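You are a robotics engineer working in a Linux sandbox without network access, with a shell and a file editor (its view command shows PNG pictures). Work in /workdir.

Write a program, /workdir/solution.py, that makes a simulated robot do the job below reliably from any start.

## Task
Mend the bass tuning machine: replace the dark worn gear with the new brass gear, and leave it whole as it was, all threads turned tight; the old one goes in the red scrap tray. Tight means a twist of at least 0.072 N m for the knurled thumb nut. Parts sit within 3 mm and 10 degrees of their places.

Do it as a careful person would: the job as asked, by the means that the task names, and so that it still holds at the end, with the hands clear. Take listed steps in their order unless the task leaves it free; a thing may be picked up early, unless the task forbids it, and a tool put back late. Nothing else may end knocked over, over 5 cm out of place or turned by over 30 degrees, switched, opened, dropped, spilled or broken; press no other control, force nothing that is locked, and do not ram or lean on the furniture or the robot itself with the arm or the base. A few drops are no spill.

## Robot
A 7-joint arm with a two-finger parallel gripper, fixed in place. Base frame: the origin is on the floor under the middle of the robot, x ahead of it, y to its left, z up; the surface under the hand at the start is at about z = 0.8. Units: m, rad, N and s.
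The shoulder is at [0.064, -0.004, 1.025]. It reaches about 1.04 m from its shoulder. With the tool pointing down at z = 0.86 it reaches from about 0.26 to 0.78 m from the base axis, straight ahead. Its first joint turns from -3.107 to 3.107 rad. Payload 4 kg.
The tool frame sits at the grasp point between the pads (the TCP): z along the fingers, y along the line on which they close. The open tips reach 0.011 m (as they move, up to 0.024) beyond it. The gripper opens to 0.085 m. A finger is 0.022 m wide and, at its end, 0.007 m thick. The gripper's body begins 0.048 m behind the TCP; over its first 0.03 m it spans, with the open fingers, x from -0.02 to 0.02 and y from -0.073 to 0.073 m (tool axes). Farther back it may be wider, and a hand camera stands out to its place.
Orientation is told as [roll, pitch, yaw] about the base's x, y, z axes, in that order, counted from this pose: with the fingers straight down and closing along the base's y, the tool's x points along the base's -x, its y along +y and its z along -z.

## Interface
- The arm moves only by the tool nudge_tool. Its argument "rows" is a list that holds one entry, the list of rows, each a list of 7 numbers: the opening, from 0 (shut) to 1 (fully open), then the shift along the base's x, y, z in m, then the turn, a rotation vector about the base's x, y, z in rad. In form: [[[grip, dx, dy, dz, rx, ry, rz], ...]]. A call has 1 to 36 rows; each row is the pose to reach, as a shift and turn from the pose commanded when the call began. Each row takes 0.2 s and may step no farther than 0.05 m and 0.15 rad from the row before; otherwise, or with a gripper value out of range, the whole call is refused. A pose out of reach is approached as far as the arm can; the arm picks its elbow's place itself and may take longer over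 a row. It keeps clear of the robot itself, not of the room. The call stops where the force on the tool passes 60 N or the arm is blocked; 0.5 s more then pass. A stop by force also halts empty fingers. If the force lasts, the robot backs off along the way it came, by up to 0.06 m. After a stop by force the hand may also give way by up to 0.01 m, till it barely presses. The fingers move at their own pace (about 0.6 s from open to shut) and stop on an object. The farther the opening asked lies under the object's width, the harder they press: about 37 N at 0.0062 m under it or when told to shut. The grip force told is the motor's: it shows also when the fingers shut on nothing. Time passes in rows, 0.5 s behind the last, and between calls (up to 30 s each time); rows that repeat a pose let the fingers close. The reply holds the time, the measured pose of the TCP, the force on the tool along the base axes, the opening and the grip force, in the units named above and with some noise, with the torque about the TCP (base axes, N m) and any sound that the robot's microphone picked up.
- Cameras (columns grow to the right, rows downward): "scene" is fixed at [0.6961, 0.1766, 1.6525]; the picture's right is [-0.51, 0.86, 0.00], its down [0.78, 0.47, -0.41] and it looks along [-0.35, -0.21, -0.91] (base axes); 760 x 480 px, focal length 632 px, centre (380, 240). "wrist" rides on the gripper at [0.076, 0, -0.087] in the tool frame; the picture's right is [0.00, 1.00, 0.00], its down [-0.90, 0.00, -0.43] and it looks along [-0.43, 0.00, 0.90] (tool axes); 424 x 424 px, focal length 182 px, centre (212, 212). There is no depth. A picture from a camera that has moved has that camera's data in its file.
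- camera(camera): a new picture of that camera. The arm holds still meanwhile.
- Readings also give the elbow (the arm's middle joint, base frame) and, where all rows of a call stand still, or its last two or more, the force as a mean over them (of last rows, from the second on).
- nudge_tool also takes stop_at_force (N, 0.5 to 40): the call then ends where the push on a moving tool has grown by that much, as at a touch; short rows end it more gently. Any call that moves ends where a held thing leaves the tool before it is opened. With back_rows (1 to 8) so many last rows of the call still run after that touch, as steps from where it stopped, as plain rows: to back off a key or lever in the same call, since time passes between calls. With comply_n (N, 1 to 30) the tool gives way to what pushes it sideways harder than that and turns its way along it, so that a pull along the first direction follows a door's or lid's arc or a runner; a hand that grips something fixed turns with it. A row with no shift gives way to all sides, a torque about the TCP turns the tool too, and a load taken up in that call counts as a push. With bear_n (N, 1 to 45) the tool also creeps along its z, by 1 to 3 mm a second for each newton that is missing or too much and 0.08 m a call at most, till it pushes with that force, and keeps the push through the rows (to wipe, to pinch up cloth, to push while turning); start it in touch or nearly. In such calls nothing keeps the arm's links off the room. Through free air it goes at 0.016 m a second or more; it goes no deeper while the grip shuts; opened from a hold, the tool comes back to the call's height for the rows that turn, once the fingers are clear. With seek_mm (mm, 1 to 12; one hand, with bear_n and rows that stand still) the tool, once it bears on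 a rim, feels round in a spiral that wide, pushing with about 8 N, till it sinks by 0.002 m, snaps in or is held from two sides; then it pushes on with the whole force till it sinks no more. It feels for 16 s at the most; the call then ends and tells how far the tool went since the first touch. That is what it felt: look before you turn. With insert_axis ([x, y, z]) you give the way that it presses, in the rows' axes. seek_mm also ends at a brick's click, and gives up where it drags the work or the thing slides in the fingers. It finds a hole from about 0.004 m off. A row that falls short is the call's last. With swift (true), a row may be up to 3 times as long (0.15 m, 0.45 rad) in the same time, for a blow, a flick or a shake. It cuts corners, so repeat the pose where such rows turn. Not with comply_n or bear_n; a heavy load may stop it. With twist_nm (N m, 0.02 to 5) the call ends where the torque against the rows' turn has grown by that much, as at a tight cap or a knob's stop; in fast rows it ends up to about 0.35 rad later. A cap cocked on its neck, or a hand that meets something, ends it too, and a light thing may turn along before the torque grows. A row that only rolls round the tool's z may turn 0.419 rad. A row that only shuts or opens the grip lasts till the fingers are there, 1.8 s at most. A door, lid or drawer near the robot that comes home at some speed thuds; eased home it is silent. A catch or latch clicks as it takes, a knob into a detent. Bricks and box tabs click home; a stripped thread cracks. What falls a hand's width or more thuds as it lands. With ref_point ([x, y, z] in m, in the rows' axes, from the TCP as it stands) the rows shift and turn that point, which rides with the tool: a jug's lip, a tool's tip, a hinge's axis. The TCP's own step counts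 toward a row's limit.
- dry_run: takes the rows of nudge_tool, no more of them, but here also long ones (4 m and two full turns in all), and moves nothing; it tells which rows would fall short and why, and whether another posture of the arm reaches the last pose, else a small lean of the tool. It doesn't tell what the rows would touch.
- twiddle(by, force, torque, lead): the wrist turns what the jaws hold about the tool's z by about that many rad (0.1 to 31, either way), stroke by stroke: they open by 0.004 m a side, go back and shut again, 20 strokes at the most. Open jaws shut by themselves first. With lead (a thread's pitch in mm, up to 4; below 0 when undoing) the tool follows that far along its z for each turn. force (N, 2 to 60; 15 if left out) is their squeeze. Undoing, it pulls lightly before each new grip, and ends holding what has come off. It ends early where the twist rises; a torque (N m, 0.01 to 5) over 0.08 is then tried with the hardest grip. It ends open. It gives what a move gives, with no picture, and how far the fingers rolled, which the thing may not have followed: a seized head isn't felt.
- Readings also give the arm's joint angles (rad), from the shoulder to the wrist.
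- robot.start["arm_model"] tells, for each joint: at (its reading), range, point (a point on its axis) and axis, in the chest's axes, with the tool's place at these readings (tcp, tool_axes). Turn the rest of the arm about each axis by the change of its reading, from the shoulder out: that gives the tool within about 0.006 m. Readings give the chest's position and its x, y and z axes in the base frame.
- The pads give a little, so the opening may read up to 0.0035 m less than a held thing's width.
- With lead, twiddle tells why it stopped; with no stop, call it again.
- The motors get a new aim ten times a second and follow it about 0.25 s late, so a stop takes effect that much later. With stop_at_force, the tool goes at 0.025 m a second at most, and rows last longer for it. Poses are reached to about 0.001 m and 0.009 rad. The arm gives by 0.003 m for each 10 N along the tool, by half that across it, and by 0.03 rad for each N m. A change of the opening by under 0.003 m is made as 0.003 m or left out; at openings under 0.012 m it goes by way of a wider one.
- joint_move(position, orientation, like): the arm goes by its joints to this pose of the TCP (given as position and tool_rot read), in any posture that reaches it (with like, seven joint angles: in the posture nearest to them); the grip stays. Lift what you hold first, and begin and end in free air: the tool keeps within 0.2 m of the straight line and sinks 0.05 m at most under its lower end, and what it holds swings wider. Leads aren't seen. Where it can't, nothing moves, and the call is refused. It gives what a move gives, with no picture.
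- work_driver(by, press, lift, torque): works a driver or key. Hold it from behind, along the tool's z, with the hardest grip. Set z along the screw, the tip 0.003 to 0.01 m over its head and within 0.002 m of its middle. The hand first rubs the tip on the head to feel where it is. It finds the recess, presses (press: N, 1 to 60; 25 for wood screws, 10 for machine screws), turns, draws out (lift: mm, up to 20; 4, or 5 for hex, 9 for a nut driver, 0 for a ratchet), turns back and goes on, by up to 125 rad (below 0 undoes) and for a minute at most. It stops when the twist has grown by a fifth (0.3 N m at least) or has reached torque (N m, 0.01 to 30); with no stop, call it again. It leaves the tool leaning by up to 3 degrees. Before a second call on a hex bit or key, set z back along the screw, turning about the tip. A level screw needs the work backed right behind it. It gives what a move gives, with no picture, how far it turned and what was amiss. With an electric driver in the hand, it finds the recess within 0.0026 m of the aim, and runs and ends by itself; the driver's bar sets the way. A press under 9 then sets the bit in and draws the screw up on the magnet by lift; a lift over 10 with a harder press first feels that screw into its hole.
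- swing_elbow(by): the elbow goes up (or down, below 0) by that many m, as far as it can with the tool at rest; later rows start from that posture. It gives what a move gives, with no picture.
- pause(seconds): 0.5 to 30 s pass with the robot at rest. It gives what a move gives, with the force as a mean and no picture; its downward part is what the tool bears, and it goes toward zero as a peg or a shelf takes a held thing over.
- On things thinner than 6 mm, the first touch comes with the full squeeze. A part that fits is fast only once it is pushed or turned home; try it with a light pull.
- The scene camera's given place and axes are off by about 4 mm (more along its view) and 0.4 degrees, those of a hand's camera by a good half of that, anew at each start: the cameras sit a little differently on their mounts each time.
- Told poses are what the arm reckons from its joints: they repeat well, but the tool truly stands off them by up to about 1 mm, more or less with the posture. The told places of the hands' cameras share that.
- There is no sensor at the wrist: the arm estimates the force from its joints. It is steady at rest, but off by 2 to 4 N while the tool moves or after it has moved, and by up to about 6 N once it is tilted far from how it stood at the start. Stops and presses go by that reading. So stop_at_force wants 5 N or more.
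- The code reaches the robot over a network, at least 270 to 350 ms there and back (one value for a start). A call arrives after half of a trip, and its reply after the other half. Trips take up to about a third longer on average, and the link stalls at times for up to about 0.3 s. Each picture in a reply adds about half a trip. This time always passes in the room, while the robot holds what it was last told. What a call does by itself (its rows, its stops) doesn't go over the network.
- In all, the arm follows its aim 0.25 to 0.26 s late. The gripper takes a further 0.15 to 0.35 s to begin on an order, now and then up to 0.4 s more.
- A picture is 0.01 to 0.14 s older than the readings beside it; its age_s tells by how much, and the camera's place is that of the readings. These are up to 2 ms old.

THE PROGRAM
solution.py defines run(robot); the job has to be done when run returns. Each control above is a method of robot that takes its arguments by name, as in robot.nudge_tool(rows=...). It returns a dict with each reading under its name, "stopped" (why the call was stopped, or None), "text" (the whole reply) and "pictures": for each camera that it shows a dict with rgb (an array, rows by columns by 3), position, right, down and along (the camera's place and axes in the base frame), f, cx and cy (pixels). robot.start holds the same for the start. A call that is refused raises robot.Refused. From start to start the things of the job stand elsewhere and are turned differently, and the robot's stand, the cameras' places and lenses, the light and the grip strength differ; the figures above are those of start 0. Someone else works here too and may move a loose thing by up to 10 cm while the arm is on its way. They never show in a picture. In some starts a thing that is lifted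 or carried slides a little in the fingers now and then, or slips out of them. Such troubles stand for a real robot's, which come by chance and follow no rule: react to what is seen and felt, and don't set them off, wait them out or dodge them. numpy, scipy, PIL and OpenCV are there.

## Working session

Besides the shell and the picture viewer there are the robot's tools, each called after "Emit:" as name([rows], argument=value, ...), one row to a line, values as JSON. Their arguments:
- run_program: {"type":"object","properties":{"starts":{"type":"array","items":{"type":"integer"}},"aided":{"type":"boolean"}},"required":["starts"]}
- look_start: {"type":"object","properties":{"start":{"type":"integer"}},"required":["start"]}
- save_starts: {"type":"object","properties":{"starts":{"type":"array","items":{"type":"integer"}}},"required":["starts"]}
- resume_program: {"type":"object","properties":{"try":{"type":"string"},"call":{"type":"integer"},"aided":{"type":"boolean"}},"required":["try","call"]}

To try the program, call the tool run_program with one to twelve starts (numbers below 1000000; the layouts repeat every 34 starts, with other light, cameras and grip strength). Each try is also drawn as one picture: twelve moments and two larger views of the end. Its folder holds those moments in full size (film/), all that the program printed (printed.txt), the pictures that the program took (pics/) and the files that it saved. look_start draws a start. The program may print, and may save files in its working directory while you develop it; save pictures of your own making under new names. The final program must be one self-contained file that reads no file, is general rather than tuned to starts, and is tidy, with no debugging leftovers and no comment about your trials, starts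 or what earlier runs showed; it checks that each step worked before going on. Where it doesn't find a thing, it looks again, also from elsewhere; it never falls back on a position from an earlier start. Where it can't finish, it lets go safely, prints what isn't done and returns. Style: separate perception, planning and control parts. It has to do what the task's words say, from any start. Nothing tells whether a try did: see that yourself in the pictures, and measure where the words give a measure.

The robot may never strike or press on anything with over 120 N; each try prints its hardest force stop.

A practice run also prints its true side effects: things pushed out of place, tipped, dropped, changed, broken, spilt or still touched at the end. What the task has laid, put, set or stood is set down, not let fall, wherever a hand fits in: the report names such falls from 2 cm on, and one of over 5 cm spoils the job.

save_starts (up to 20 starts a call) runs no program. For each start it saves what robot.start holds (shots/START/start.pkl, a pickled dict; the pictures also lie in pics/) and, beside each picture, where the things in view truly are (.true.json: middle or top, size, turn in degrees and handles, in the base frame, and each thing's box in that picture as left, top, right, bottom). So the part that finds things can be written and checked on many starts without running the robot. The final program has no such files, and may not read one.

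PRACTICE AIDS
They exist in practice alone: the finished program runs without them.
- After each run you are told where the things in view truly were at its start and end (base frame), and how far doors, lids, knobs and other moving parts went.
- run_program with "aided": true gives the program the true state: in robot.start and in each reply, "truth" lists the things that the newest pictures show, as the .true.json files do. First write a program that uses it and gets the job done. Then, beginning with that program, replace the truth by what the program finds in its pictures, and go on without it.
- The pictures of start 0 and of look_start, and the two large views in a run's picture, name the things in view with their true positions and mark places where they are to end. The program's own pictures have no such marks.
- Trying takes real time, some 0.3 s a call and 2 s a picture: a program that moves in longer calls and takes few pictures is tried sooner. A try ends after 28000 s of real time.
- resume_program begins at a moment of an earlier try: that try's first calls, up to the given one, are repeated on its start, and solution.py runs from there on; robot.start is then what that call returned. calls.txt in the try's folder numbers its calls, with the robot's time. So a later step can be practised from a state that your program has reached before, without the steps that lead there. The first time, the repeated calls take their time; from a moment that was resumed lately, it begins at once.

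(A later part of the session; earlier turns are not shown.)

```bash
cd /workdir; cat src/d_control.py
```

```text
# ======================================================================================
# Control
# ======================================================================================

THREAD_PITCH_MM = 0.8
THREAD_TURN = 40.0      # from the thread's start to the seat
START_TURN = 2.4        # how far the nut is turned on before the fingers first let go
TIGHT_NM = 0.17         # well over the 0.072 N m asked for, well under what harms the thread
OVERHEAD = TRAVEL + CAMERA_UP
ATTEMPTS = 6


class Failure(Exception):
    """The job can't go on."""


class Dropped(Exception):
    """The part is not, or no longer, between the fingers."""


class Arm:
    """Moves the hand to absolute poses and watches over what it holds."""

    def __init__(self, robot):
        self.robot = robot
        self.reading = robot.start
        self.opening = FULL_OPENING
        self.held = None
        self._take_measured_pose()

    @property
    def position(self):
        return np.array(self.reading['position'], float)

    @property
    def measured(self):
        rotation = Rotation.from_euler('xyz', self.reading['tool_rot'])
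        up = rotation.apply([0, 0, 1])
        lean = np.array([-up[1], up[0]]) / np.sinc(np.arccos(min(up[2], 1.0)) / np.pi)
        yaw = (Rotation.from_rotvec([*lean, 0]).inv() * rotation).as_rotvec()[2]
        by_joint = easy_yaw(self.position) + self.reading['joint angles'][6]
        return Pose(self.position, by_joint + wrap(yaw - by_joint), lean)

    def _take_measured_pose(self):
        self.aim = self.measured
        self._calls = 1

    def move(self, goal=None, opening=None, step=0.035, hold=0, **options):
        """Go to a pose on an arc about the arm's base; returns why it was stopped, if it was."""
        start = self.aim
        if goal is None:
            goal = start
        elif goal.yaw != start.yaw:
            goal = replace(goal, yaw=easy_yaw(goal.xy) + wrap(goal.yaw - easy_yaw(goal.xy)))
        if opening is not None:
            self.opening = opening
        path = self._path(start, goal, step)
        path += path[-1:] * hold
        batch = 36 if abs(goal.yaw - start.yaw) < 2.5 else 18
        for first in range(0, len(path), batch):
            poses = path[first:first + batch]
            undo = self.aim.rotation.inv()
            rows = [[self.opening / FULL_OPENING, *(pose.position - self.aim.position),
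                     *(pose.rotation * undo).as_rotvec()] for pose in poses]
            self.reading = self.robot.nudge_tool(rows=[np.array(rows).tolist()], **options)
            if self.reading['stopped'] or 'bear_n' in options or 'out of reach' in self.reading['text']:
                self._take_measured_pose()
                break
            # Rows count from the commanded pose, which isn't told: track it through the readings.
            self._calls = min(self._calls + 1, 4)
            drift = (self.position - poses[-1].position) / self._calls
            self.aim = replace(poses[-1], position=poses[-1].position + drift)
        self._check_hold()
        return self.reading['stopped']

    @staticmethod
    def _path(start, goal, step):
        a, b = (np.r_[np.linalg.norm(p.xy - SHOULDER[:2]), azimuth(p.xy), p.position[2], p.yaw, p.lean]
                for p in (start, goal))
        change = b - a
        length = np.linalg.norm(change[:3] * [1, max(a[0], b[0]), 1])
        turn = abs(change[3]) + np.linalg.norm(change[4:])
        count = int(max(1, np.ceil(length / step), np.ceil(turn / 0.14)))
        return [Pose(at_height(SHOULDER[:2] + q[0] * unit(q[1]), q[2]), q[3], q[4:])
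                for q in np.linspace(a, b, count + 1)[1:]]

    def _check_hold(self):
        if self.held is None:
            return
        left = 'left the tool' in (self.reading['stopped'] or '')
        if left or self.reading['gripper_width'] < self.held.width - 0.012:
            self.held = None
            raise Dropped

    def go(self, goal, opening=None):
        """Move through free air; anything in the way is a failure."""
        for _ in range(2):
            stopped = self.move(goal, opening)
            if np.linalg.norm(self.position - goal.position) < 0.006:
                return
        raise Failure(f'the arm did not get to {np.round(goal.position, 3)}: {stopped}')

    def untwist(self):
        """High over the bench: take the plain posture, elbow up and every joint far from its ends."""
        position = self.position
        try:
            self.reading = self.robot.joint_move(
                position=position.tolist(), orientation=[0.0, 0.0, wrap(easy_yaw(position))],
                like=[azimuth(position), 0.4, 0.0, 1.4, 0.0, 1.35, 0.0])
        except self.robot.Refused:
            return
        self._take_measured_pose()
        self._check_hold()

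    def feel(self, goal, force=5):
        """Creep toward a pose; True if something was touched on the way.

        The force reading wanders, so a touch counts only when it is felt twice at one place.
        """
        stops = []
        while self.move(goal, step=0.002, hold=1, stop_at_force=force):
            stops.append(self.position)
            if len(stops) > 8 or len(stops) > 1 and np.linalg.norm(stops[-1] - stops[-2]) < 0.0008:
                return True
        return False

    def set_opening(self, opening):
        self.move(opening=opening, hold=3)

    def grip(self, part):
        self.set_opening(0.0)
        self.held = part
        self._check_hold()

    def release(self, room=ELBOW_ROOM):
        width, self.held = self.reading['gripper_width'], None
        self.set_opening(min(width + room, FULL_OPENING))

    def twiddle(self, **options):
        self.reading = self.robot.twiddle(**options)
        self.opening = self.reading['gripper_width']
        self._take_measured_pose()
        stopped = self.reading['stopped'] or ''
        if 'nothing' in stopped:
            raise Dropped
        return stopped, self.reading['fingers rolled']

    def wait(self, seconds):
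        self.reading = self.robot.pause(seconds=seconds)


class Job:
    """The repair, step by step."""

    def __init__(self, robot):
        self.robot = robot
        self.arm = Arm(robot)
        self.machine = None
        self.mount_error = np.zeros(6)
        self.overview = None            # the picture in which the machine was first spotted
        self.tray = None                # where the tray was last seen
        self.last_seen = {}             # part -> where it last lay off the post
        self.on_post = {NUT, WASHER, OLD_GEAR}
        self.upset = set()              # parts that fell or were tipped, and may stand on their rims
        self.overturned = set()         # parts that were felt to be upside down

    def steps(self):
        return [('find the tuning machine', self.find_machine),
                ('find the brass gear and the scrap tray', self.take_stock),
                ('take off the thumb nut', lambda: self.take_off(NUT)),
                ('take off the washer', lambda: self.take_off(WASHER)),
                ('put the worn gear in the scrap tray', lambda: self.take_off(OLD_GEAR)),
                ('fit the brass gear', lambda: self.fit(NEW_GEAR)),
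                ('fit the washer', lambda: self.fit(WASHER)),
                ('fit the thumb nut and turn it tight', lambda: self.fit(NUT))]

    # ---- Getting about and looking ----

    @property
    def bench(self):
        return self.machine.bench if self.machine else NOMINAL_BENCH

    @property
    def work_yaw(self):
        """The yaw at which the fingers close along the worm, clear of it."""
        return self.machine.heading + np.pi

    def rise(self):
        aim, z = self.arm.aim, self.bench + TRAVEL
        lacking = (z - aim.position[2]) / aim.up[2]
        if lacking > 0.003:
            self.arm.move(aim.backed_off(min(0.035, lacking)), step=0.005)
        if lacking > 0.035:
            top = aim.backed_off(lacking)
            self.arm.go(top if in_reach(top) else reaching(top.xy, z, top.yaw))

    def travel(self, pose, opening=None):
        self.rise()
        self.arm.go(pose, opening)

    def over_post(self, opening=None):
        self.travel(reaching(self.machine.post, self.bench + TRAVEL, self.work_yaw), opening)

    def look(self, camera='wrist'):
        picture = self.robot.camera(camera=camera)['pictures'][camera]
        return View(picture, self.mount_error, True) if camera == 'wrist' else View(picture)

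    def look_down_on(self, xy, yaw=None):
        self.travel(camera_over(xy, self.bench + OVERHEAD, yaw))
        return self.look()

    def survey(self):
        """Ever more pictures of the bench: from the scene camera, and from the hand at several places."""
        yield self.look('scene')
        if self.machine:
            places = self.machine.to_world([(-0.08, 0), (-0.05, -0.2), (-0.05, 0.2), (0.08, -0.1),
                                            (-0.18, -0.1), (-0.18, 0.15)])
        else:
            places = SHOULDER[:2] + 0.55 * unit(azimuth(self.arm.position) * 0.3
                                                + np.array([0, 0.55, 1.1, -0.55, -1.1]))
        for xy in places:
            pose = camera_over(xy, self.bench + (0.27 if self.machine else 0.36))
            if in_reach(pose):
                self.travel(pose)
                yield self.look()
                yield self.look('scene')

    # ---- Finding things ----

    def find_machine(self):
        self.arm.untwist()
        for view in self.survey():
            for guess in spot_machines(view, NOMINAL_BENCH, SHOULDER[:2] + [0.25, 0], 0.75):
                if in_reach(upright(guess.post, NOMINAL_BENCH + 0.09, 0.0)) and self.confirm_machine(guess):
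                    self.overview = view
                    return
        raise Failure('the tuning machine is nowhere to be seen')

    def confirm_machine(self, guess):
        """Measure the machine from above and by touch, which also calibrates the wrist camera."""
        first_yaw = easy_yaw(guess.post) + np.pi / 2
        self.travel(camera_over(guess.post, max(self.arm.position[2] + CAMERA_UP - 0.1, guess.bench + 0.26),
                                first_yaw), FULL_OPENING)
        views = [self.look_down_on(guess.post, yaw=first_yaw)]
        nearer = spot_machines(views[0], guess.bench, guess.post, 0.03)
        if not nearer:
            return False
        guess = nearer[0]
        views += [self.look_down_on(guess.post, yaw=first_yaw - turn) for turn in (np.pi / 2, np.pi)]
        machine, _, share = max((measure_machine(views, replace(guess, heading=guess.heading + flip))
                                 for flip in (0.0, np.pi)), key=lambda fit: fit[2])
        if share < 0.8:
            return False
        self.machine = machine
        bench = machine.bench + self.feel_stack(NUT.top - 0.015) - NUT.top
        if abs(bench - machine.bench) > 0.012:
            raise Failure('no thumb nut can be felt on the post')
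        self.machine, self.mount_error, _ = measure_machine(views, replace(machine, bench=bench))
        return True

    def feel_stack(self, lowest=OLD_GEAR.seat - 0.003):
        """How high over the bench the parts on the post reach, felt on both sides of the stud."""
        self.over_post()
        self.arm.set_opening(0.012)
        self.arm.feel(upright(self.machine.post, self.bench + lowest + TIP_REACH, self.work_yaw))
        return self.arm.position[2] - TIP_REACH - self.bench

    def take_stock(self):
        self.find_tray()
        self.find_loose(NEW_GEAR)

    def find_tray(self):
        """Look down on the tray; returns the picture and the tray's outline."""
        def guesses():
            if self.tray is not None:
                yield self.tray
            for view in chain([self.overview], self.survey()):
                yield from spot_trays(view, self.machine)

        for xy in guesses():
            for _ in range(3):
                pose = camera_over(xy, self.bench + 0.2, self.work_yaw)
                if not in_reach(pose) or self.machine.to_local(xy)[0] > 0.16:
                    break
                self.travel(pose)
                view = self.look()
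                outline = measure_tray(view, self.machine, xy)
                if outline is None:
                    break
                middle = (outline.min(0) + outline.max(0)) / 2
                if np.linalg.norm(middle - xy) < 0.02:
                    self.tray = middle
                    return view, outline
                xy = middle
        raise Failure('the scrap tray is nowhere to be seen')

    def among_clutter(self, xy):
        """Beyond the machine lie other people's things, some of which look like a part."""
        return self.machine.to_local(xy)[0] > 0.05

    def sightings(self, view, part, centre, half, least):
        """Sightings of a loose part, leaving out the stack on the post and the other loose parts."""
        found = spot_rings(view, part, centre, half, self.bench, least)
        if part in self.upset:
            found += [s for s in spot_standing(view, part, centre, half, self.bench, 0.88)
                      if not self.among_clutter(s.xy)]
        others = [xy for other, xy in self.last_seen.items() if other is not part]
        return [replace(s, support=self.bench + BASE[2]) if self.machine.covers(s.xy, BASE) else s
                for s in found if not self.machine.covers(s.xy, BLOCK)
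                and all(np.linalg.norm(s.xy - xy) > 0.014 for xy in others)]

    def find_loose(self, part):
        """Look down on a part that lies off the post; returns the picture and the sighting."""
        def guesses():
            if part in self.last_seen:
                yield self.last_seen[part]
            first = [] if part in self.last_seen else [self.overview]
            for view in chain(first, self.survey()):
                found = self.sightings(view, part, self.machine.to_world((-0.05, 0)), 0.38, 0.75)
                yield from (s.xy for s in found[:3])

        tried = []
        for xy in guesses():
            looks = sum(np.linalg.norm(xy - other) < 0.02 for other in tried)
            if looks < 2:
                tried.append(xy)
                found = self.close_in_on(part, xy, turn=-1.0 * looks)
                if found:
                    self.last_seen[part] = found[1].xy
                    return found
        raise Failure(f'the {part.name} is nowhere to be seen')

    def close_in_on(self, part, xy, turn):
        """Follow a guess till the part shows beyond doubt right under the camera, or give it up."""
        for _ in range(3):
            yaw = easy_yaw(xy) + turn
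            if not in_reach(camera_over(xy, self.bench + OVERHEAD, yaw)) or self.machine.to_local(xy)[0] > 0.3:
                break
            view = self.look_down_on(xy, yaw)
            found = self.sightings(view, part, xy, 0.11, 0.72)
            if not found:
                break
            best = max(found, key=lambda s: s.score - np.linalg.norm(s.xy - xy))
            if np.linalg.norm(best.xy - xy) > 0.02:
                xy = best.xy
            elif best.score < 0.92 and self.among_clutter(best.xy):
                break
            else:
                return view, measure_ring(view, part, best) if best.lie is Lie.FLAT else best
        return None

    # ---- Taking and putting down ----

    def take_from_post(self, part):
        top = self.feel_stack()
        if top < part.seat + 0.003:
            self.on_post.discard(part)
            raise Dropped
        underside = self.bench + max(top - part.height, part.seat)
        pose = upright(self.machine.post, underside + GRIP_HEIGHT, self.work_yaw)
        self.arm.move(pose.at(self.arm.position[2] + 0.004))
        self.arm.set_opening(part.width + ELBOW_ROOM)
        if self.arm.feel(pose) and self.arm.position[2] > pose.position[2] + 0.002:
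            raise Dropped
        if part is NUT:
            self.undo_nut(pose)
        self.arm.grip(part)
        self.on_post.discard(part)
        self.arm.move(self.arm.aim.at(self.bench + TRAVEL), step=0.004)

    def undo_nut(self, pose):
        undone = 0.0
        for _ in range(8):
            stopped, rolled = self.arm.twiddle(by=-25.0, lead=-THREAD_PITCH_MM, force=20)
            if 'come off' in stopped:
                return
            undone = min(undone - rolled * THREAD_PITCH_MM / 2000 / np.pi, 0.005)
            self.arm.move(replace(pose.at(pose.position[2] + undone), yaw=self.arm.aim.yaw))
        raise Failure('the thumb nut does not come off')

    def pick_up(self, part):
        """Find a loose part and shut the fingers on it; returns the grasp and the sighting."""
        for attempt in range(ATTEMPTS):
            view, sighting = self.find_loose(part)
            if part in self.overturned and sighting.lie is Lie.FLAT:
                sighting = replace(sighting, lie=Lie.OVERTURNED)
            grasp = plan_grasp(part, sighting, find_obstacles(view, self.machine, sighting.xy, 0.11))
            if grasp is None:
                raise Failure(f'the hand finds no room round the {part.name}')
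            pose, near = grasp.pose, grasp.pose.backed_off(0.04)
            high = near.at(self.bench + TRAVEL)
            self.travel(high if in_reach(high) else reaching(high.xy, high.position[2], high.yaw),
                        part.width + ELBOW_ROOM)
            self.arm.go(near)
            if self.arm.feel(pose.backed_off(0.02)):
                continue
            if sighting.lie is not Lie.ON_RIM and not self.still_there(part, sighting, 0.003 + 0.002 * attempt):
                continue
            if abs(grasp.tilt) > 0.1:
                self.arm.feel(pose.at(pose.position[2] + 0.002))
            self.arm.feel(pose.at(pose.position[2] - 0.005))
            rest = self.arm.position[2] + TIP_GAP - pose.position[2]
            if rest > 0.008:
                continue
            self.arm.move(pose.at(pose.position[2] + max(rest, -0.001) - 0.001 * abs(grasp.tilt)), hold=1)
            self.arm.grip(part)
            del self.last_seen[part]
            return grasp, sighting
        raise Failure(f'the {part.name} could not be picked up')

    def still_there(self, part, sighting, tolerance):
        view = self.look()
        again = spot_rings(view, part, sighting.xy, 0.012, sighting.support, 0.6)[:1]
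        return any(np.linalg.norm(measure_ring(view, part, s).xy - sighting.xy) < tolerance for s in again)

    def park(self, part, tilt=0.0, room=0.07):
        """Set the held part down on a free piece of the bench, with the tilt it was taken at."""
        avoid = list(self.last_seen.values())
        for v in (0.0, -0.12, 0.12):
            zone = self.machine.to_world((-0.11, v))
            view = self.look_down_on(zone, self.work_yaw)
            obstacles = find_obstacles(view, self.machine, zone, 0.3)
            pose = plan_parking(view, self.machine, obstacles, avoid, tilt, room)
            if pose is None:
                continue
            self.travel(pose.at(self.bench + TRAVEL))
            self.arm.go(pose.at(pose.position[2] + 0.035))
            if self.set_down(part, pose):
                return
            avoid.append(pose.backed_off(-TIP_REACH).xy)
        raise Failure(f'there is no free place to set the {part.name} down')

    def set_down(self, part, pose):
        """Lower the held part and let go of it, unless something stops it short of the pose."""
        self.arm.feel(pose.at(pose.position[2] - 0.006))
        if self.arm.position[2] > pose.position[2] + 0.007:
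            return False
        self.arm.release()
        self.last_seen[part] = pose.backed_off(-TIP_REACH).xy
        self.rise()
        return True

    def tip_over(self, part, grasp, sighting):
        """Give the held part a quarter turn just over the spot where it lay."""
        self.overturned.discard(part)
        self.upset.add(part)
        end = grasp_pose(sighting.xy, sighting.support, grasp.pose.yaw, grasp.end_tilt)
        for pose in (grasp.pose, end):
            self.arm.move(pose.at(pose.position[2] + 0.022), step=0.005)
        if not self.set_down(part, end):
            self.park(part, grasp.end_tilt)

    def scrap(self, part):
        """Lay the held gear in the tray, and see that it lies there."""
        for _ in range(ATTEMPTS):
            view, outline = self.find_tray()
            pose = plan_scrapping(outline, find_obstacles(view, self.machine, self.tray, 0.15), self.machine)
            if pose is None:
                raise Failure('the hand finds no way into the scrap tray')
            gear = pose.backed_off(-GRIP_HEIGHT).xy
            self.travel(reaching(pose.xy, self.bench + TRAVEL, pose.yaw))
            self.arm.go(pose.at(self.bench + 0.075))
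            if not tray_still_there(self.look(), self.machine, outline):
                continue
            over_floor = pose.position[2] - GRIP_HEIGHT < self.bench + (TRAY_FLOOR + TRAY_RIM) / 2
            self.arm.feel(pose.at(pose.position[2] - 0.005 * over_floor))
            if self.arm.position[2] > pose.position[2] + 0.006:
                continue
            self.arm.release(0.006)
            self.arm.move(self.arm.aim.at(self.bench + 0.075), step=0.005)
            self.last_seen[part] = gear
            if not self.lies_in_tray(part):
                raise Dropped
            return
        raise Failure('the worn gear could not be laid in the scrap tray')

    def lies_in_tray(self, part):
        view, outline = self.find_tray()
        sightings = spot_rings(view, part, self.tray, 0.07, self.bench + TRAY_FLOOR, 0.45)
        return any(depth_inside(outline, s.xy) > 0.005 for s in sightings)

    def after_drop(self, part):
        """Let a lost part come to rest, and note where to look for it first."""
        self.last_seen.setdefault(part, self.arm.position[:2])
        self.overturned.discard(part)
        self.upset.add(part)
        self.arm.wait(1.5)
        if self.arm.reading['gripper_width'] < 0.012:
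            self.arm.set_opening(part.width + ELBOW_ROOM)
        if self.feel_stack() > part.seat + 0.003:
            self.on_post.add(part)
            del self.last_seen[part]
        else:
            self.on_post.discard(part)

    def take_off(self, part):
        """Take a part off the post: the worn gear for the scrap tray, the others to be set aside."""
        for _ in range(ATTEMPTS):
            try:
                tilt = 0.0
                if part in self.on_post:
                    self.take_from_post(part)
                else:
                    tilt = self.pick_up(part)[0].end_tilt
                if part is OLD_GEAR and abs(tilt) < 0.11:
                    return self.scrap(part)
                self.park(part, tilt)
                if part is not OLD_GEAR:
                    return
            except Dropped:
                self.after_drop(part)
            except Failure:
                if part is OLD_GEAR and part in self.upset and not self.arm.held and self.lies_in_tray(part):
                    return      # it fell into a corner of the tray where no hand fits
                raise
        raise Failure(f'the {part.name} keeps getting away')

    # ---- Putting the machine together ----

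    def fit(self, part):
        """Put a part on the post and check by touch that it is home; if not, begin anew."""
        for _ in range(ATTEMPTS):
            try:
                if part in self.on_post:
                    if part is not NUT and self.is_home(part):
                        return
                    self.take_from_post(part)
                if self.arm.held:
                    self.park(part, room=0.11)
                offset, turn = self.take_true(part)
                if self.put_on(part, offset, turn) and self.is_home(part):
                    return
            except Dropped:
                self.after_drop(part)
        raise Failure(f'the {part.name} does not go home on the post')

    def is_home(self, part):
        return abs(self.feel_stack() - part.top) < 0.0012

    def take_true(self, part):
        """Take a part and bring it to the machine, anew till it sits level and unshifted in the hand.

        Returns how far along the pads its middle is from the TCP, and the turn of its bore.
        """
        for _ in range(ATTEMPTS):
            grasp, sighting = self.pick_up(part)
            if sighting.lie is Lie.OVERTURNED:
                self.tip_over(part, grasp, sighting)
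                continue
            if grasp.true_to_post:
                offset = (sighting.xy - self.arm.position[:2]) @ unit(self.arm.aim.yaw)
                before = self.see_held(part)
                self.travel(upright(self.machine.to_world((-0.04, 0)), self.bench + TRAVEL, self.work_yaw))
                after = self.see_held(part)
                if before is None or after is None:
                    return offset, 0.0
                if np.linalg.norm(after.xy - before.xy) < 0.0025 and abs(after.turn) < 0.2:
                    return offset, after.turn
            self.park(part, grasp.end_tilt)
        raise Failure(f'the {part.name} does not stay put in the hand')

    def see_held(self, part):
        """A sighting of the held part from the TCP, in the level hand's own axes; or None."""
        view, pose = self.look(), self.arm.measured
        sightings = spot_rings(view, part, pose.xy, 0.009, pose.position[2] - GRIP_HEIGHT, 0.4)
        if not sightings:
            return None
        seen = measure_ring(view, part, sightings[0])
        return replace(seen, xy=turned(seen.xy - pose.xy, -pose.yaw),
                       turn=wrap(seen.turn - pose.yaw, np.pi / 2) if part.square else 0.0)

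    def put_on(self, part, offset, turn):
        """Lower the held part over the post and drive it home; False if it won't go."""
        yaw = self.work_yaw + (START_TURN / 2 if part is NUT else -turn)
        xy = self.machine.post - offset * unit(yaw)
        home = self.bench + part.seat + GRIP_HEIGHT
        self.travel(upright(xy, self.bench + TRAVEL - 0.002, yaw))
        self.arm.feel(upright(xy, home - 0.006, yaw), force=6)
        if not (self.start_thread(home) if part is NUT else self.seek_seat(part, home)):
            return False
        self.on_post.add(part)
        if part is NUT:
            return self.tighten_nut(home)
        self.arm.release()
        return True

    def seek_seat(self, part, home):
        """Feel round, and turn a square bore to and fro, till the TCP has sunk to home."""
        for twist in (0.0, 0.08, -0.16, 0.24):
            if self.arm.position[2] < home + 0.002:
                break
            if part.square:
                self.arm.move(replace(self.arm.aim, yaw=self.arm.aim.yaw + twist))
            self.arm.move(hold=1, bear_n=8, seek_mm=3)
            self.arm.feel(self.arm.aim.at(home - 0.006), force=6)
        return self.arm.position[2] < home + 0.002

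    def start_thread(self, home):
        """Find the stud with the held nut and turn it on a little; True if it then resists a pull."""
        self.arm.move(hold=1, bear_n=6, seek_mm=3)
        if self.arm.position[2] < home + 0.0005:        # upside down, it slides past the thread
            self.overturned.add(NUT)
            return False
        aim = self.arm.aim
        self.arm.move(upright(aim.xy, aim.position[2], aim.yaw - START_TURN), bear_n=5)
        z = self.arm.position[2]
        self.arm.move(self.arm.aim.at(z + 0.007), step=0.002, hold=1, stop_at_force=8)
        if self.arm.position[2] > z + 0.002:
            return False
        self.arm.move(hold=3, bear_n=3)
        return True

    def tighten_nut(self, home):
        """Run the nut down till a fresh stroke at the full twist no longer turns it."""
        self.arm.held = None
        start, total = self.arm.position[2], 0.0
        for _ in range(10):
            stopped, rolled = self.arm.twiddle(by=25.0, lead=THREAD_PITCH_MM, force=20, torque=TIGHT_NM)
            if 'torque asked' in stopped and rolled < 0.4:
                return True
            total += rolled
            if total > 1.5 * THREAD_TURN:
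                break
            z = max(start - total * THREAD_PITCH_MM / 2000 / np.pi, home + 0.002)
            self.arm.move(upright(self.machine.post, z, self.arm.aim.yaw))
        return False

    # ---- Ending ----

    def stand_clear(self):
        """Set down whatever is still held and take the hand away."""
        if self.arm.held:
            try:
                self.park(self.arm.held)
            except (Failure, Dropped):
                self.arm.held = None
                self.arm.feel(self.arm.aim.at(self.bench + TIP_REACH))
                self.arm.release()
        self.rise()
        xy = self.machine.to_world((-0.15, 0)) if self.machine else self.arm.aim.xy
        self.travel(reaching(xy, self.bench + 0.22, easy_yaw(xy)), FULL_OPENING)


def run(robot):
    job = Job(robot)
    steps = job.steps()
    try:
        while steps:
            steps[0][1]()
            steps.pop(0)
        print('Done: the brass gear is in, the nut is tight and the worn gear lies in the tray.')
    except (Failure, robot.Refused) as trouble:
        print(f'Stopped: {trouble}. Not done: ' + '; '.join(name for name, _ in steps) + '.')
    try:
        job.stand_clear()
    except (Failure, robot.Refused) as trouble:
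        print(f'The hand could not be taken clear: {trouble}.')
```

```bash
cd /workdir; ls; ls runs 2>/dev/null | tail -20; cat dev/lg.sh dev/show.py dev/crop.py dev/sm.py dev/slips.py; cat dev/P.py; cat dev/t10.py
```

```text
dev
pics
runs
shots
solution.py
src
start0
view
022_start19
023_start21
023_start23
023_start27
023_start3
023_start7
024_start13
024_start22
024_start24
024_start25
024_start28
024_start29
025_start0
025_start1
025_start10
025_start11
025_start2
025_start4
025_start5
025_start6
#!/bin/bash
# lg.sh run from to : log lines between two call numbers
awk -v a=$2 -v b=$3 '{ if (match($0,/^ +#[0-9]+/)) n=substr($1,2)+0; if (n>=a && n<=b) print }' /workdir/runs/$1/log.txt | sed "s/stopped in row/ST/; s/: the force on.*//; s/{'stop_at_force': \(.\)}/f\1/; s/nudge //; s/, /,/g" | cut -c1-${4:-210}
import sys,pickle,glob,numpy as np
from mont import mont
S=pickle.load(open(glob.glob(f'/workdir/runs/{sys.argv[1]}')[0]+'/shots.pkl','rb'))
ids=[int(a) for a in sys.argv[2].split(',')] if ',' in sys.argv[2] else list(range(*map(int,sys.argv[2].split(':'))))
ids=[i for i in ids if i<len(S)]
import cv2
def im(s):
    a=s['pic']['rgb'][...,::-1].copy()
    return a[:300] if s['cam']=='wrist' else cv2.resize(a,(424,300),interpolation=cv2.INTER_AREA)
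mont([im(S[i]) for i in ids],'/workdir/view/a.png',scale=float(sys.argv[3]) if len(sys.argv)>3 else 1,cols=min(4,len(ids)),labels=[f"{i} #{S[i]['n']} {S[i]['tag']}" for i in ids])
"""crop.py part run:shot ... : magnified crops round a part's true place"""
import sys,cv2
from P import *
from sh import shots
from mont import mont
ims=[];lab=[]
for a in sys.argv[1:]:
    if ':' not in a: part=a; continue
    r,ids=a.split(':'); S=shots(r)
    for i in ids.split(','):
        if N[part] not in S[int(i)]["truth"]: continue
        s=S[int(i)]; v=View(s['pic']); t=s['truth'][N[part]]; uv=v.project(np.array(t['centre']))
        d=np.linalg.norm(np.array(t['centre'])-v.position); h=max(8,int(0.022/d*v.focal))
        c=cv2.getRectSubPix(s['pic']['rgb'][...,::-1].copy(),(2*h,2*h),tuple(map(float,uv)))
        ims.append(cv2.resize(c,(256,256),interpolation=cv2.INTER_CUBIC)); lab.append(f"{r[9:]}:{i} {part} t{t['tilt']}")
mont(ims,'/workdir/view/a.png',scale=1,cols=min(6,len(ims)),labels=lab)
"""one-line summaries of runs"""
import sys,glob,re,os,pickle,numpy as np
for r in sorted(sum([glob.glob(f'/workdir/runs/{p}*') for p in sys.argv[1:]],[]),key=lambda r:(r[14:17],int(r.split('start')[1]))):
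    if not os.path.exists(r+'/log.txt'): continue
    L=open(r+'/log.txt').read().split('\n'); ev=[]; step=''; n=''
    for l in L:
        m=re.match(r'\s+#(\d+)',l)
        if m: n=m.group(1)
        if l.startswith('> '): step=l[2:].replace('take_off','off').replace('thumb ','').replace(' gear','').replace(' []','')
        if 'left the tool' in l: ev.append(f'SLIP#{n}{step}')
        elif l.startswith('!!') and 'Dropped' not in l: ev.append(l[:90])
        elif l.startswith('>') and 'after_drop' in l: ev.append(f'drop#{n}')
        if 'seek_mm' in l and 'nut' not in step: ev.append(f'seek#{n}{step[4:]}')
        if '= see_held' in l:
            x=[float(a) for a in re.findall(r'-?\d+\.\d*(?:e-?\d+)?',l)]; ev.append('h(%.1f,%.1f)'%(x[0]*1e3,x[1]*1e3) if np.hypot(*x[:2])>.0015 else '') if x else ev.append('hNone')
        if '= slide_on False' in l: ev.append(f'NOSLIDE#{n}')
        if 'lies_in_tray False' in l: ev.append(f'NOTRAY#{n}')
        if 'Traceback' in l: ev.append('TRACEBACK')
        if re.search(r'thud|crack|click',l): ev.append(f'sound#{n}')
    t='\n'.join(L)
    fs=[round(float(x)*1e3,1) for x in re.findall(r'= feel_stack (\S+)',t)]
    S=pickle.load(open(r+'/shots.pkl','rb')); v='?'
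    if S and S[-1]['tag']=='END':
        T={}
        for x in S: T.update(x['truth'])
        T0={}
        for x in S[::-1]: T0.update(x['truth'])
        g=lambda n,T=T:T[[k for k in T if n in k][0]]
        p=np.array(g('thumb nut',T0)['centre']); v='END'
        for n,z in(('new brass',.8485),('washer',.856),('thumb nut',.8645)):
            try: t=g(n)
            except IndexError: v+=' no-'+n; continue
            d=np.array(t['centre'])-[p[0],p[1],z]
            if np.abs(d).max()>.0016 or t['tilt']>3: v+=f' BAD-{n}{np.round(d*1e3)}/{t["tilt"]}'
        v+=' gear%+d'%((g('new brass')['yaw']-g('worn gear',T0)['yaw']+45)%90-45)
        o=np.array(g('worn gear')['centre']); tr=g('scrap tray'); v+=' old%d/%d'%(1e3*np.linalg.norm(o[:2]-tr['centre'][:2]),1e3*o[2])
    ev=[e for e in ev if e]; print(r[14:],v,'picks',''.join(L).count('= plan_grasp'),'trays',''.join(L).count('= plan_scrap'),'feel',*[f for f in fs if min(abs(f-x) for x in(44,53,59,70))>0.7],'|',*ev)
import glob,re,sys,numpy as np
np.set_printoptions(precision=3,suppress=True)
for r in sorted(sum([glob.glob(f'/workdir/runs/{p}*') for p in sys.argv[1:]],[])):
    try: L=open(r+'/log.txt').read().split('\n')
    except: continue
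    P=lambda l:np.array(eval(re.search(r' t \S+ (\[.*?\])',l).group(1)))
    m=[l for l in L if 'measure_machine' in l]
    if not m: continue
    x=[float(a) for a in re.findall(r'-?\d+\.\d*',m[-1])[:3]]; post=np.array(x[:2]); h=np.radians(x[2]); R=np.array([[np.cos(h),np.sin(h)],[-np.sin(h),np.cos(h)]])
    loc=lambda p:np.round(1e3*np.r_[R@(p[:2]-post),p[2]-.8]).astype(int)
    for i,l in enumerate(L):
        if l.startswith('> '): step=l[2:]
        if 'left the tool' in l:
            key={'nut':'nut','washer':'washer','worn':'old','brass':'new'}; k=[v for a,v in key.items() if a in step][0]
            nxt=[re.search(k+r'(\[.*?\])/(\S+)',q) for q in L[i:] if 'SHOT' in q]; nxt=[q for q in nxt if q][:1]
            j=[n for n in range(i+1,len(L)) if L[n].startswith('> ') or 'left the tool' in L[n]][:1] or [len(L)]
            seg='\n'.join(L[i:j[0]]); fs=re.search(r'= feel_stack (\S+)',seg)
            print(r[14:],l.split()[0],'inj' if 'INJ' in l else 'REAL',step[:3],k,'at',loc(P(l)),'lands',*([loc(np.array(eval(nxt[0].group(1)))),nxt[0].group(2)] if nxt else ['?']),'feel',fs and fs.group(1),'looks',len(re.findall('> close_in_on',seg)),'picks',seg.count('= plan_grasp'),'FAIL' if 'Failure' in seg else '')
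import sys
exec(''.join(open('/workdir/src/'+f).read() for f in('a_model.py','b_perception.py','c_planning.py','d_control.py')))
np.set_printoptions(precision=3,suppress=True,linewidth=200)
N=dict(old='dark worn gear',new='new brass gear',washer='white thrust washer',nut='knurled thumb nut',tray='red scrap tray')
PT=dict(old=OLD_GEAR,new=NEW_GEAR,washer=WASHER,nut=NUT)
def draw(view,rgb,pts,col=None):
    im=rgb[...,::-1].copy() if rgb is not None else None
    for p,uv in zip(pts,view.project(pts)):
        h=p[2]-0.8; c=col or ((255,0,0) if h<0.019 else (0,255,0) if h<0.03 else (0,255,255) if h<0.04 else (255,0,255))
        if 0<=uv[0]<im.shape[1] and 0<=uv[1]<im.shape[0]: im[int(uv[1]),int(uv[0])]=c
    return im
from P import *
import pickle,glob
from multiprocessing import Pool
def work(r):
    out=[]
    try: S=pickle.load(open(r+'/shots.pkl','rb'))
    except Exception: return out
    T={}
    try: px=[s['truth'][N['old']]['centre'][0] for s in S if N['old'] in s['truth']][0]
    except Exception: return out
    for i,s in enumerate(S):
        if 'truth' not in s or 'tag' not in s: return out
        T.update(s['truth'])
        if not s['truth'] or s['tag'] not in('find_loose','find_tray','confirm_machine','RIM','find_machine'): continue
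        v=View(s['pic'],on_wrist=s['cam']=='wrist'); c=v.position[:2] if s['cam']=='wrist' else np.array([.55,-.05]); half=0.12 if s['cam']=='wrist' else 0.38
        for k,p in PT.items():
            G=spot_standing(v,p,c,half,0.8,0.8); t=T.get(N[k])
            if t and 60<t['tilt']<120 and t['centre'][2]>0.7 and np.abs(np.array(t['centre'][:2])-c).max()<half:
                g=[g for g in G if np.linalg.norm(g.xy-t['centre'][:2])<0.015]; G=[x for x in G if not g or x is not g[0]]
                out.append((k,'TRUE',r[14:],i,s['cam'],'off %.3f'%np.linalg.norm(np.array(t['centre'][:2])-c),*(['%.2f'%g[0].score,np.round((g[0].xy-t['centre'][:2])*1e3,1),round(np.degrees(g[0].turn)),round(t['yaw'])] if g else ['MISS'])))
            for g in [g for g in G if g.xy[0]<px+.05]:
                d={kk:np.linalg.norm(np.array(T[kk]['centre'][:2])-g.xy) for kk in T if 'centre' in T[kk]}; kk=min(d,key=d.get)
                out.append((k,'false',s['cam'],kk[-12:],round(g.score,2),round(float(np.linalg.norm(g.xy-c)),3),r[14:],i))
    return out
if __name__=='__main__':
    R=[r for p in('014','018','022','023') for r in glob.glob(f'/workdir/runs/{p}*')]
    with Pool(2) as P: O=sum(P.map(work,R),[])
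    for o in sorted((o for o in O if o[1]=='TRUE'),key=lambda o:(o[0],o[5])):
        if o[4]=='scene' or float(o[5][4:])<0.08: print(*o)
    import collections
    D=collections.defaultdict(list)
    for o in O:
        if o[1]=='false': D[o[0],o[2],o[3]].append(o[4:])
    for k in sorted(D): print(*k,len(D[k]),*max(D[k]))
```

```bash
cd /workdir/dev; python slips.py 025; ./lg.sh 025_start5 140 200 170 | head -90
```

```text
025_start0 #119 REAL fit washer at [-149  -40   52] lands [-150  -40    3] -81/0 feel 0.0535 looks 1 picks 1 
025_start0 #142 inj fit washer at [-49  -4 105] lands [-72 -17   3] -64/0 feel 0.0538 looks 1 picks 1 
025_start0 #167 inj fit washer at [-19   0 104] lands ? feel 0.0535 looks 5 picks 0 FAIL
025_start1 #116 inj fit new at [-46  -7 105] lands [-51 -27   4] -173/180 feel 0.0442 looks 2 picks 2 
025_start1 #159 inj fit new at [-48  -9 105] lands [-52 -16   4] -179/180 feel 0.0443 looks 1 picks 1 
025_start1 #183 inj fit new at [  0   1 102] lands [-1  0 48] 179/180 feel 0.0532 looks 0 picks 0 
025_start1 #210 inj fit washer at [-41   5 105] lands [-46  27   9] -178/90 feel 0.0531 looks 6 picks 0 FAIL
025_start10 #51 inj tak washer at [ 0  0 85] lands [-186    0   83] -90/0 feel 0.0593 looks 0 picks 0 
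025_start10 #71 REAL tak washer at [-99  81 105] lands [-110   59    3] -33/0 feel 0.0534 looks 2 picks 2 
025_start10 #120 inj tak old at [-1  0 96] lands [-61 205  92] -88/0 feel 0.0532 looks 0 picks 0 
025_start10 #138 inj tak old at [  0   2 105] lands [-61 205  92] -88/0 feel 0.0532 looks 0 picks 0 
025_start10 #229 inj fit washer at [  1   0 100] lands [ 0  0 56] -25/0 feel 0.0594 looks 0 picks 0 
025_start10 #258 inj fit nut at [ -8   0 104] lands [-46  27   8] 89/90 feel 0.0592 looks 6 picks 0 FAIL
025_start11 #33 inj tak nut at [-36  -1 105] lands [-40  -5   7] -3/24 feel 0.0594 looks 6 picks 6 FAIL
025_start2 #35 inj tak nut at [-59  -4 106] lands [-56  -3   5] -32/0 feel 0.0592 looks 1 picks 1 
025_start2 #53 inj tak nut at [-49  -4  30] lands [-84  17   8] 67/90 feel 0.0725 looks 1 picks 1 FAIL
025_start4 #33 inj tak nut at [-37   1 106] lands [-114   -8    8] -55/90 feel 0.0591 looks 7 picks 1 
025_start4 #88 inj tak washer at [  0   0 100] lands [-186    0   83] -89/0 feel 0.0591 looks 0 picks 0 
025_start4 #150 inj fit new at [  1   0 101] lands [ 0  1 49] 90/0 feel 0.0532 looks 0 picks 0 
025_start4 #178 inj fit washer at [  0   0 103] lands [-17 101   3] -30/180 feel 0.0532 looks 1 picks 1 
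025_start4 #202 inj fit washer at [-19   1 104] lands [-85 -28   3] 78/0 feel 0.0531 looks 1 picks 1 
025_start5 #51 inj tak washer at [  0   0 101] lands [-42  37   3] 51/180 feel 0.0594 looks 0 picks 0 
025_start5 #69 inj tak washer at [-38  -2 105] lands [-42  37   3] 51/180 feel 0.0533 looks 1 picks 1 
025_start5 #89 inj tak washer at [-49  37  26] lands [ 73 -27   3] 36/180 feel 0.0673 looks 1 picks 1 
025_start5 #146 inj tak old at [ -7  27 106] lands [ 0 22 47] -90/0 feel 0.0513 looks 0 picks 0 FAIL
025_start6 #33 inj tak nut at [-24  -1 105] lands [-107  -77    5] 111/0 feel 0.0594 looks 1 picks 1 
025_start6 #137 inj fit new at [-47  11 105] lands [-51 -16   5] 87/0 feel 0.0444 looks 2 picks 2 
025_start6 #184 inj fit new at [ 0  0 93] lands [ 0  0 49] 89/0 feel 0.0531 looks 0 picks 0 
025_start6 #214 inj fit washer at [ 0  0 98] lands [ 0  0 56] -60/0 feel 0.0594 looks 0 picks 0 
025_start6 #244 inj fit nut at [ -1   0 104] lands [-453    0 -746] -179/90 feel 0.0593 looks 9 picks 0 FAIL
    #140 f5 t 488.4 [0.7149,-0.1295,0.8774] [0.004,0.0,-3.137] F [-0.4,-0.2,1.3] w 0.0125 0.5  ST 4
  = feel_stack 0.0533
    #141  t 489.5 [0.7146,-0.1293,0.8812] [0.004,0.002,3.138] F [0.2,-0.4,-0.7] w 0.0125 0.0   
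    #142  t 491.5 [0.7146,-0.1294,0.8813] [0.004,0.002,3.138] F [0.1,-0.5,-0.8] w 0.0385 0.0   
    #143 f5 t 493.7 [0.7151,-0.1296,0.87] [0.004,0.0,3.138] F [1.3,-1.9,0.0] w 0.0385 0.0   
    #144  t 495.9 [0.7152,-0.1296,0.8703] [0.004,0.002,3.138] F [1.3,-2.0,0.3] w 0.0276 29.9   
    #145  t 498.5 [0.7156,-0.1295,0.9055] [0.004,0.002,3.138] F [-1.5,-2.4,-0.1] w 0.0276 29.9   
>> scrap [worn gear]
>>> find_tray []
    #146  t 501.8 [0.7082,-0.1024,0.9065] [0.005,0.002,3.138] F [-1.4,0.2,-0.5] w 0.0 22.3  INJ the held thing left the tool 
!! find_tray Dropped()
!! scrap Dropped()
>> after_drop [worn gear]
    #147 pause {'seconds': 1.5} t 504.1 [0.7082,-0.1024,0.9065] [0.005,0.003,3.138] F [-1.4,0.2,-0.4] w 0.0 22.2   
    #148  t 506.2 [0.7082,-0.1024,0.9065] [0.004,0.003,3.138] F [-1.4,0.3,-0.4] w 0.0387 0.1   
>>> feel_stack []
    #149  t 507.3 [0.7159,-0.1294,0.9051] [-0.005,-0.002,3.14] F [-2.6,0.6,0.6] w 0.0387 0.1   
    #150  t 509.4 [0.7157,-0.1292,0.9047] [-0.003,-0.004,3.138] F [-2.8,0.4,0.4] w 0.012 0.0   
    #151 f5 t 514.1 [0.7153,-0.1291,0.8754] [-0.003,-0.004,3.138] F [-1.5,0.4,1.3] w 0.012 0.3  ST 19
    #152 f5 t 515.8 [0.7155,-0.1294,0.8754] [-0.003,0.0,3.138] F [-1.2,0.3,0.2] w 0.012 0.0  ST 4
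  = feel_stack 0.0513
>> take_from_post [worn gear]
>>> feel_stack []
    #153  t 518.2 [0.715,-0.1294,0.9055] [-0.004,0.002,3.138] F [-0.2,-0.8,-0.8] w 0.012 0.0   
    #154  t 519.3 [0.715,-0.1293,0.9049] [-0.004,0.0,3.138] F [-0.2,-0.8,-0.8] w 0.012 0.0   
    #155  t 520.9 [0.7151,-0.1293,0.9051] [-0.004,0.002,3.138] F [-0.2,-0.7,-0.8] w 0.012 0.0   
    #156 f5 t 525.3 [0.715,-0.1298,0.8753] [-0.004,0.0,3.138] F [-3.3,1.0,0.9] w 0.012 0.0  ST 18
    #157 f5 t 526.9 [0.7152,-0.1298,0.8753] [-0.004,0.0,3.138] F [-3.3,0.9,0.7] w 0.012 0.2  ST 4
  = feel_stack 0.0512
    #158  t 528.0 [0.7153,-0.1299,0.8792] [0.003,0.007,-3.136] F [-1.4,0.7,0.0] w 0.012 0.1   
    #159  t 530.0 [0.7154,-0.1298,0.8794] [0.009,0.0,-3.137] F [-1.7,1.0,0.2] w 0.0387 0.1   
    #160 f5 t 532.2 [0.7154,-0.1297,0.8739] [0.007,-0.002,-3.135] F [-2.2,1.4,1.0] w 0.0387 0.2  ST 6
    #161 f5 t 533.9 [0.7155,-0.13,0.8739] [0.002,0.007,3.14] F [-2.5,1.2,1.9] w 0.0387 0.3  ST 4
!! take_from_post Dropped()
>> after_drop [worn gear]
    #162 pause {'seconds': 1.5} t 536.2 [0.7156,-0.1301,0.8739] [0.004,0.007,3.138] F [-2.2,1.1,1.5] w 0.0387 0.0   
>>> feel_stack []
    #163  t 538.6 [0.7153,-0.1302,0.9051] [0.004,0.008,3.138] F [0.1,0.3,-0.4] w 0.0387 0.0   
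    #164  t 539.8 [0.7151,-0.1297,0.9047] [-0.003,0.002,3.138] F [-0.2,0.2,-0.7] w 0.0387 0.0   
    #165  t 541.8 [0.7152,-0.1294,0.9052] [-0.003,0.002,3.14] F [-0.2,0.2,-0.7] w 0.012 0.0   
    #166 f5 t 546.5 [0.7155,-0.1296,0.8754] [-0.005,0.002,3.14] F [-2.0,-0.1,0.8] w 0.012 0.1  ST 19
    #167 f5 t 548.1 [0.7155,-0.1296,0.8754] [-0.003,0.002,3.14] F [-2.1,-0.1,0.2] w 0.012 0.5  ST 4
  = feel_stack 0.0513
>> take_from_post [worn gear]
>>> feel_stack []
    #168  t 550.3 [0.7151,-0.1296,0.9055] [-0.003,0.002,3.138] F [0.2,-0.2,0.3] w 0.012 0.1   
    #169  t 551.4 [0.7152,-0.1296,0.9053] [0.009,0.0,3.138] F [-0.1,-0.1,1.2] w 0.012 0.0   
    #170  t 553.0 [0.7152,-0.1296,0.9051] [0.009,0.0,3.14] F [0.0,-0.1,1.2] w 0.012 0.1   
    #171 f5 t 557.6 [0.7151,-0.1292,0.8753] [0.007,0.0,3.14] F [-1.3,0.4,1.8] w 0.012 0.1  ST 19
    #172 f5 t 559.1 [0.7152,-0.1292,0.8753] [0.007,0.002,3.14] F [-1.0,0.3,2.2] w 0.012 0.2  ST 4
  = feel_stack 0.0512
    #173  t 560.3 [0.715,-0.1297,0.8796] [0.0,-0.002,3.14] F [-1.7,-1.1,-0.3] w 0.012 0.1   
    #174  t 562.5 [0.7147,-0.1302,0.879] [-0.004,-0.005,-3.136] F [-2.1,0.2,-1.1] w 0.0387 0.0   
    #175 f5 t 564.6 [0.7146,-0.1303,0.8736] [-0.005,-0.005,-3.136] F [-2.7,1.8,0.8] w 0.0387 0.1  ST 6
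    #176 f5 t 566.2 [0.7156,-0.1301,0.8731] [-0.01,-0.002,-3.133] F [-2.2,1.4,0.9] w 0.0387 0.0  ST 4
    #177 f5 t 568.0 [0.7158,-0.13,0.8734] [0.002,0.002,3.142] F [-1.8,0.9,0.7] w 0.0387 0.1  ST 3
!! take_from_post Dropped()
>> after_drop [worn gear]
    #178 pause {'seconds': 1.5} t 570.3 [0.7158,-0.1301,0.8734] [0.004,0.002,3.142] F [-2.0,0.7,0.6] w 0.0387 0.0   
>>> feel_stack []
    #179  t 572.6 [0.7156,-0.1299,0.9056] [0.004,0.002,3.142] F [-1.3,0.4,-0.8] w 0.0387 0.0   
    #180  t 573.7 [0.7155,-0.1299,0.9055] [0.004,0.0,3.142] F [-1.3,0.4,-0.8] w 0.0387 0.1   
    #181  t 575.7 [0.7155,-0.1299,0.9056] [0.004,0.0,3.142] F [-1.2,0.4,-0.7] w 0.012 0.0   
    #182 f5 t 580.2 [0.7154,-0.1296,0.8755] [0.002,0.0,3.142] F [-0.4,-0.3,2.4] w 0.012 0.1  ST 18
    #183 f5 t 581.7 [0.7153,-0.1297,0.8755] [0.002,0.0,3.142] F [-0.2,-0.5,2.1] w 0.012 0.1  ST 4
  = feel_stack 0.0514
>> take_from_post [worn gear]
>>> feel_stack []
    #184  t 583.8 [0.7153,-0.1298,0.9052] [0.004,0.0,3.142] F [0.7,0.4,0.7] w 0.012 0.0   
    #185  t 584.8 [0.7153,-0.1298,0.9052] [0.004,0.0,3.142] F [0.6,0.5,0.7] w 0.012 0.1   
    #186  t 586.5 [0.7153,-0.1298,0.9052] [0.004,0.0,3.142] F [0.7,0.5,0.8] w 0.012 0.1   
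    #187 f5 t 591.0 [0.7151,-0.1296,0.8753] [0.002,0.0,3.142] F [-0.3,1.1,2.7] w 0.012 0.7  ST 18
    #188 f5 t 592.7 [0.7153,-0.1297,0.8752] [-0.005,-0.003,-3.141] F [-0.7,1.8,2.6] w 0.012 0.1  ST 4
  = feel_stack 0.0511
    #189  t 593.8 [0.7143,-0.129,0.8788] [0.004,0.002,3.142] F [0.8,0.6,0.6] w 0.012 0.0   
    #190  t 595.8 [0.7143,-0.1291,0.879] [0.004,0.002,3.142] F [0.8,0.6,0.7] w 0.0387 0.1   
    #191 f5 t 597.9 [0.715,-0.1291,0.8738] [0.002,0.0,3.142] F [0.3,2.2,1.7] w 0.0387 0.1  ST 6
    #192 f5 t 599.5 [0.715,-0.1293,0.8738] [0.002,0.0,3.142] F [0.0,2.2,2.1] w 0.0387 0.2  ST 4
!! take_from_post Dropped()
>> after_drop [worn gear]
    #193 pause {'seconds': 1.5} t 601.9 [0.7151,-0.1294,0.8738] [0.002,0.002,3.142] F [0.3,2.1,1.6] w 0.0387 0.1   
>>> feel_stack []
    #194  t 604.1 [0.715,-0.1289,0.9056] [0.004,0.002,3.142] F [-1.0,1.1,-1.1] w 0.0387 0.1   
    #195  t 605.2 [0.7157,-0.1298,0.9051] [0.004,0.002,3.142] F [-0.8,0.7,-0.7] w 0.0387 0.1   
    #196  t 607.4 [0.7157,-0.1297,0.905] [0.004,0.0,3.142] F [-0.8,0.7,-0.8] w 0.012 0.1   
    #197 f5 t 611.8 [0.715,-0.1294,0.8753] [0.002,0.0,3.142] F [-2.4,0.3,1.5] w 0.012 0.0  ST 18
    #198 f5 t 613.4 [0.715,-0.1295,0.8753] [0.002,0.0,3.142] F [-2.3,0.8,1.1] w 0.012 0.1  ST 4
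  = feel_stack 0.0512
>> take_from_post [worn gear]
>>> feel_stack []
```

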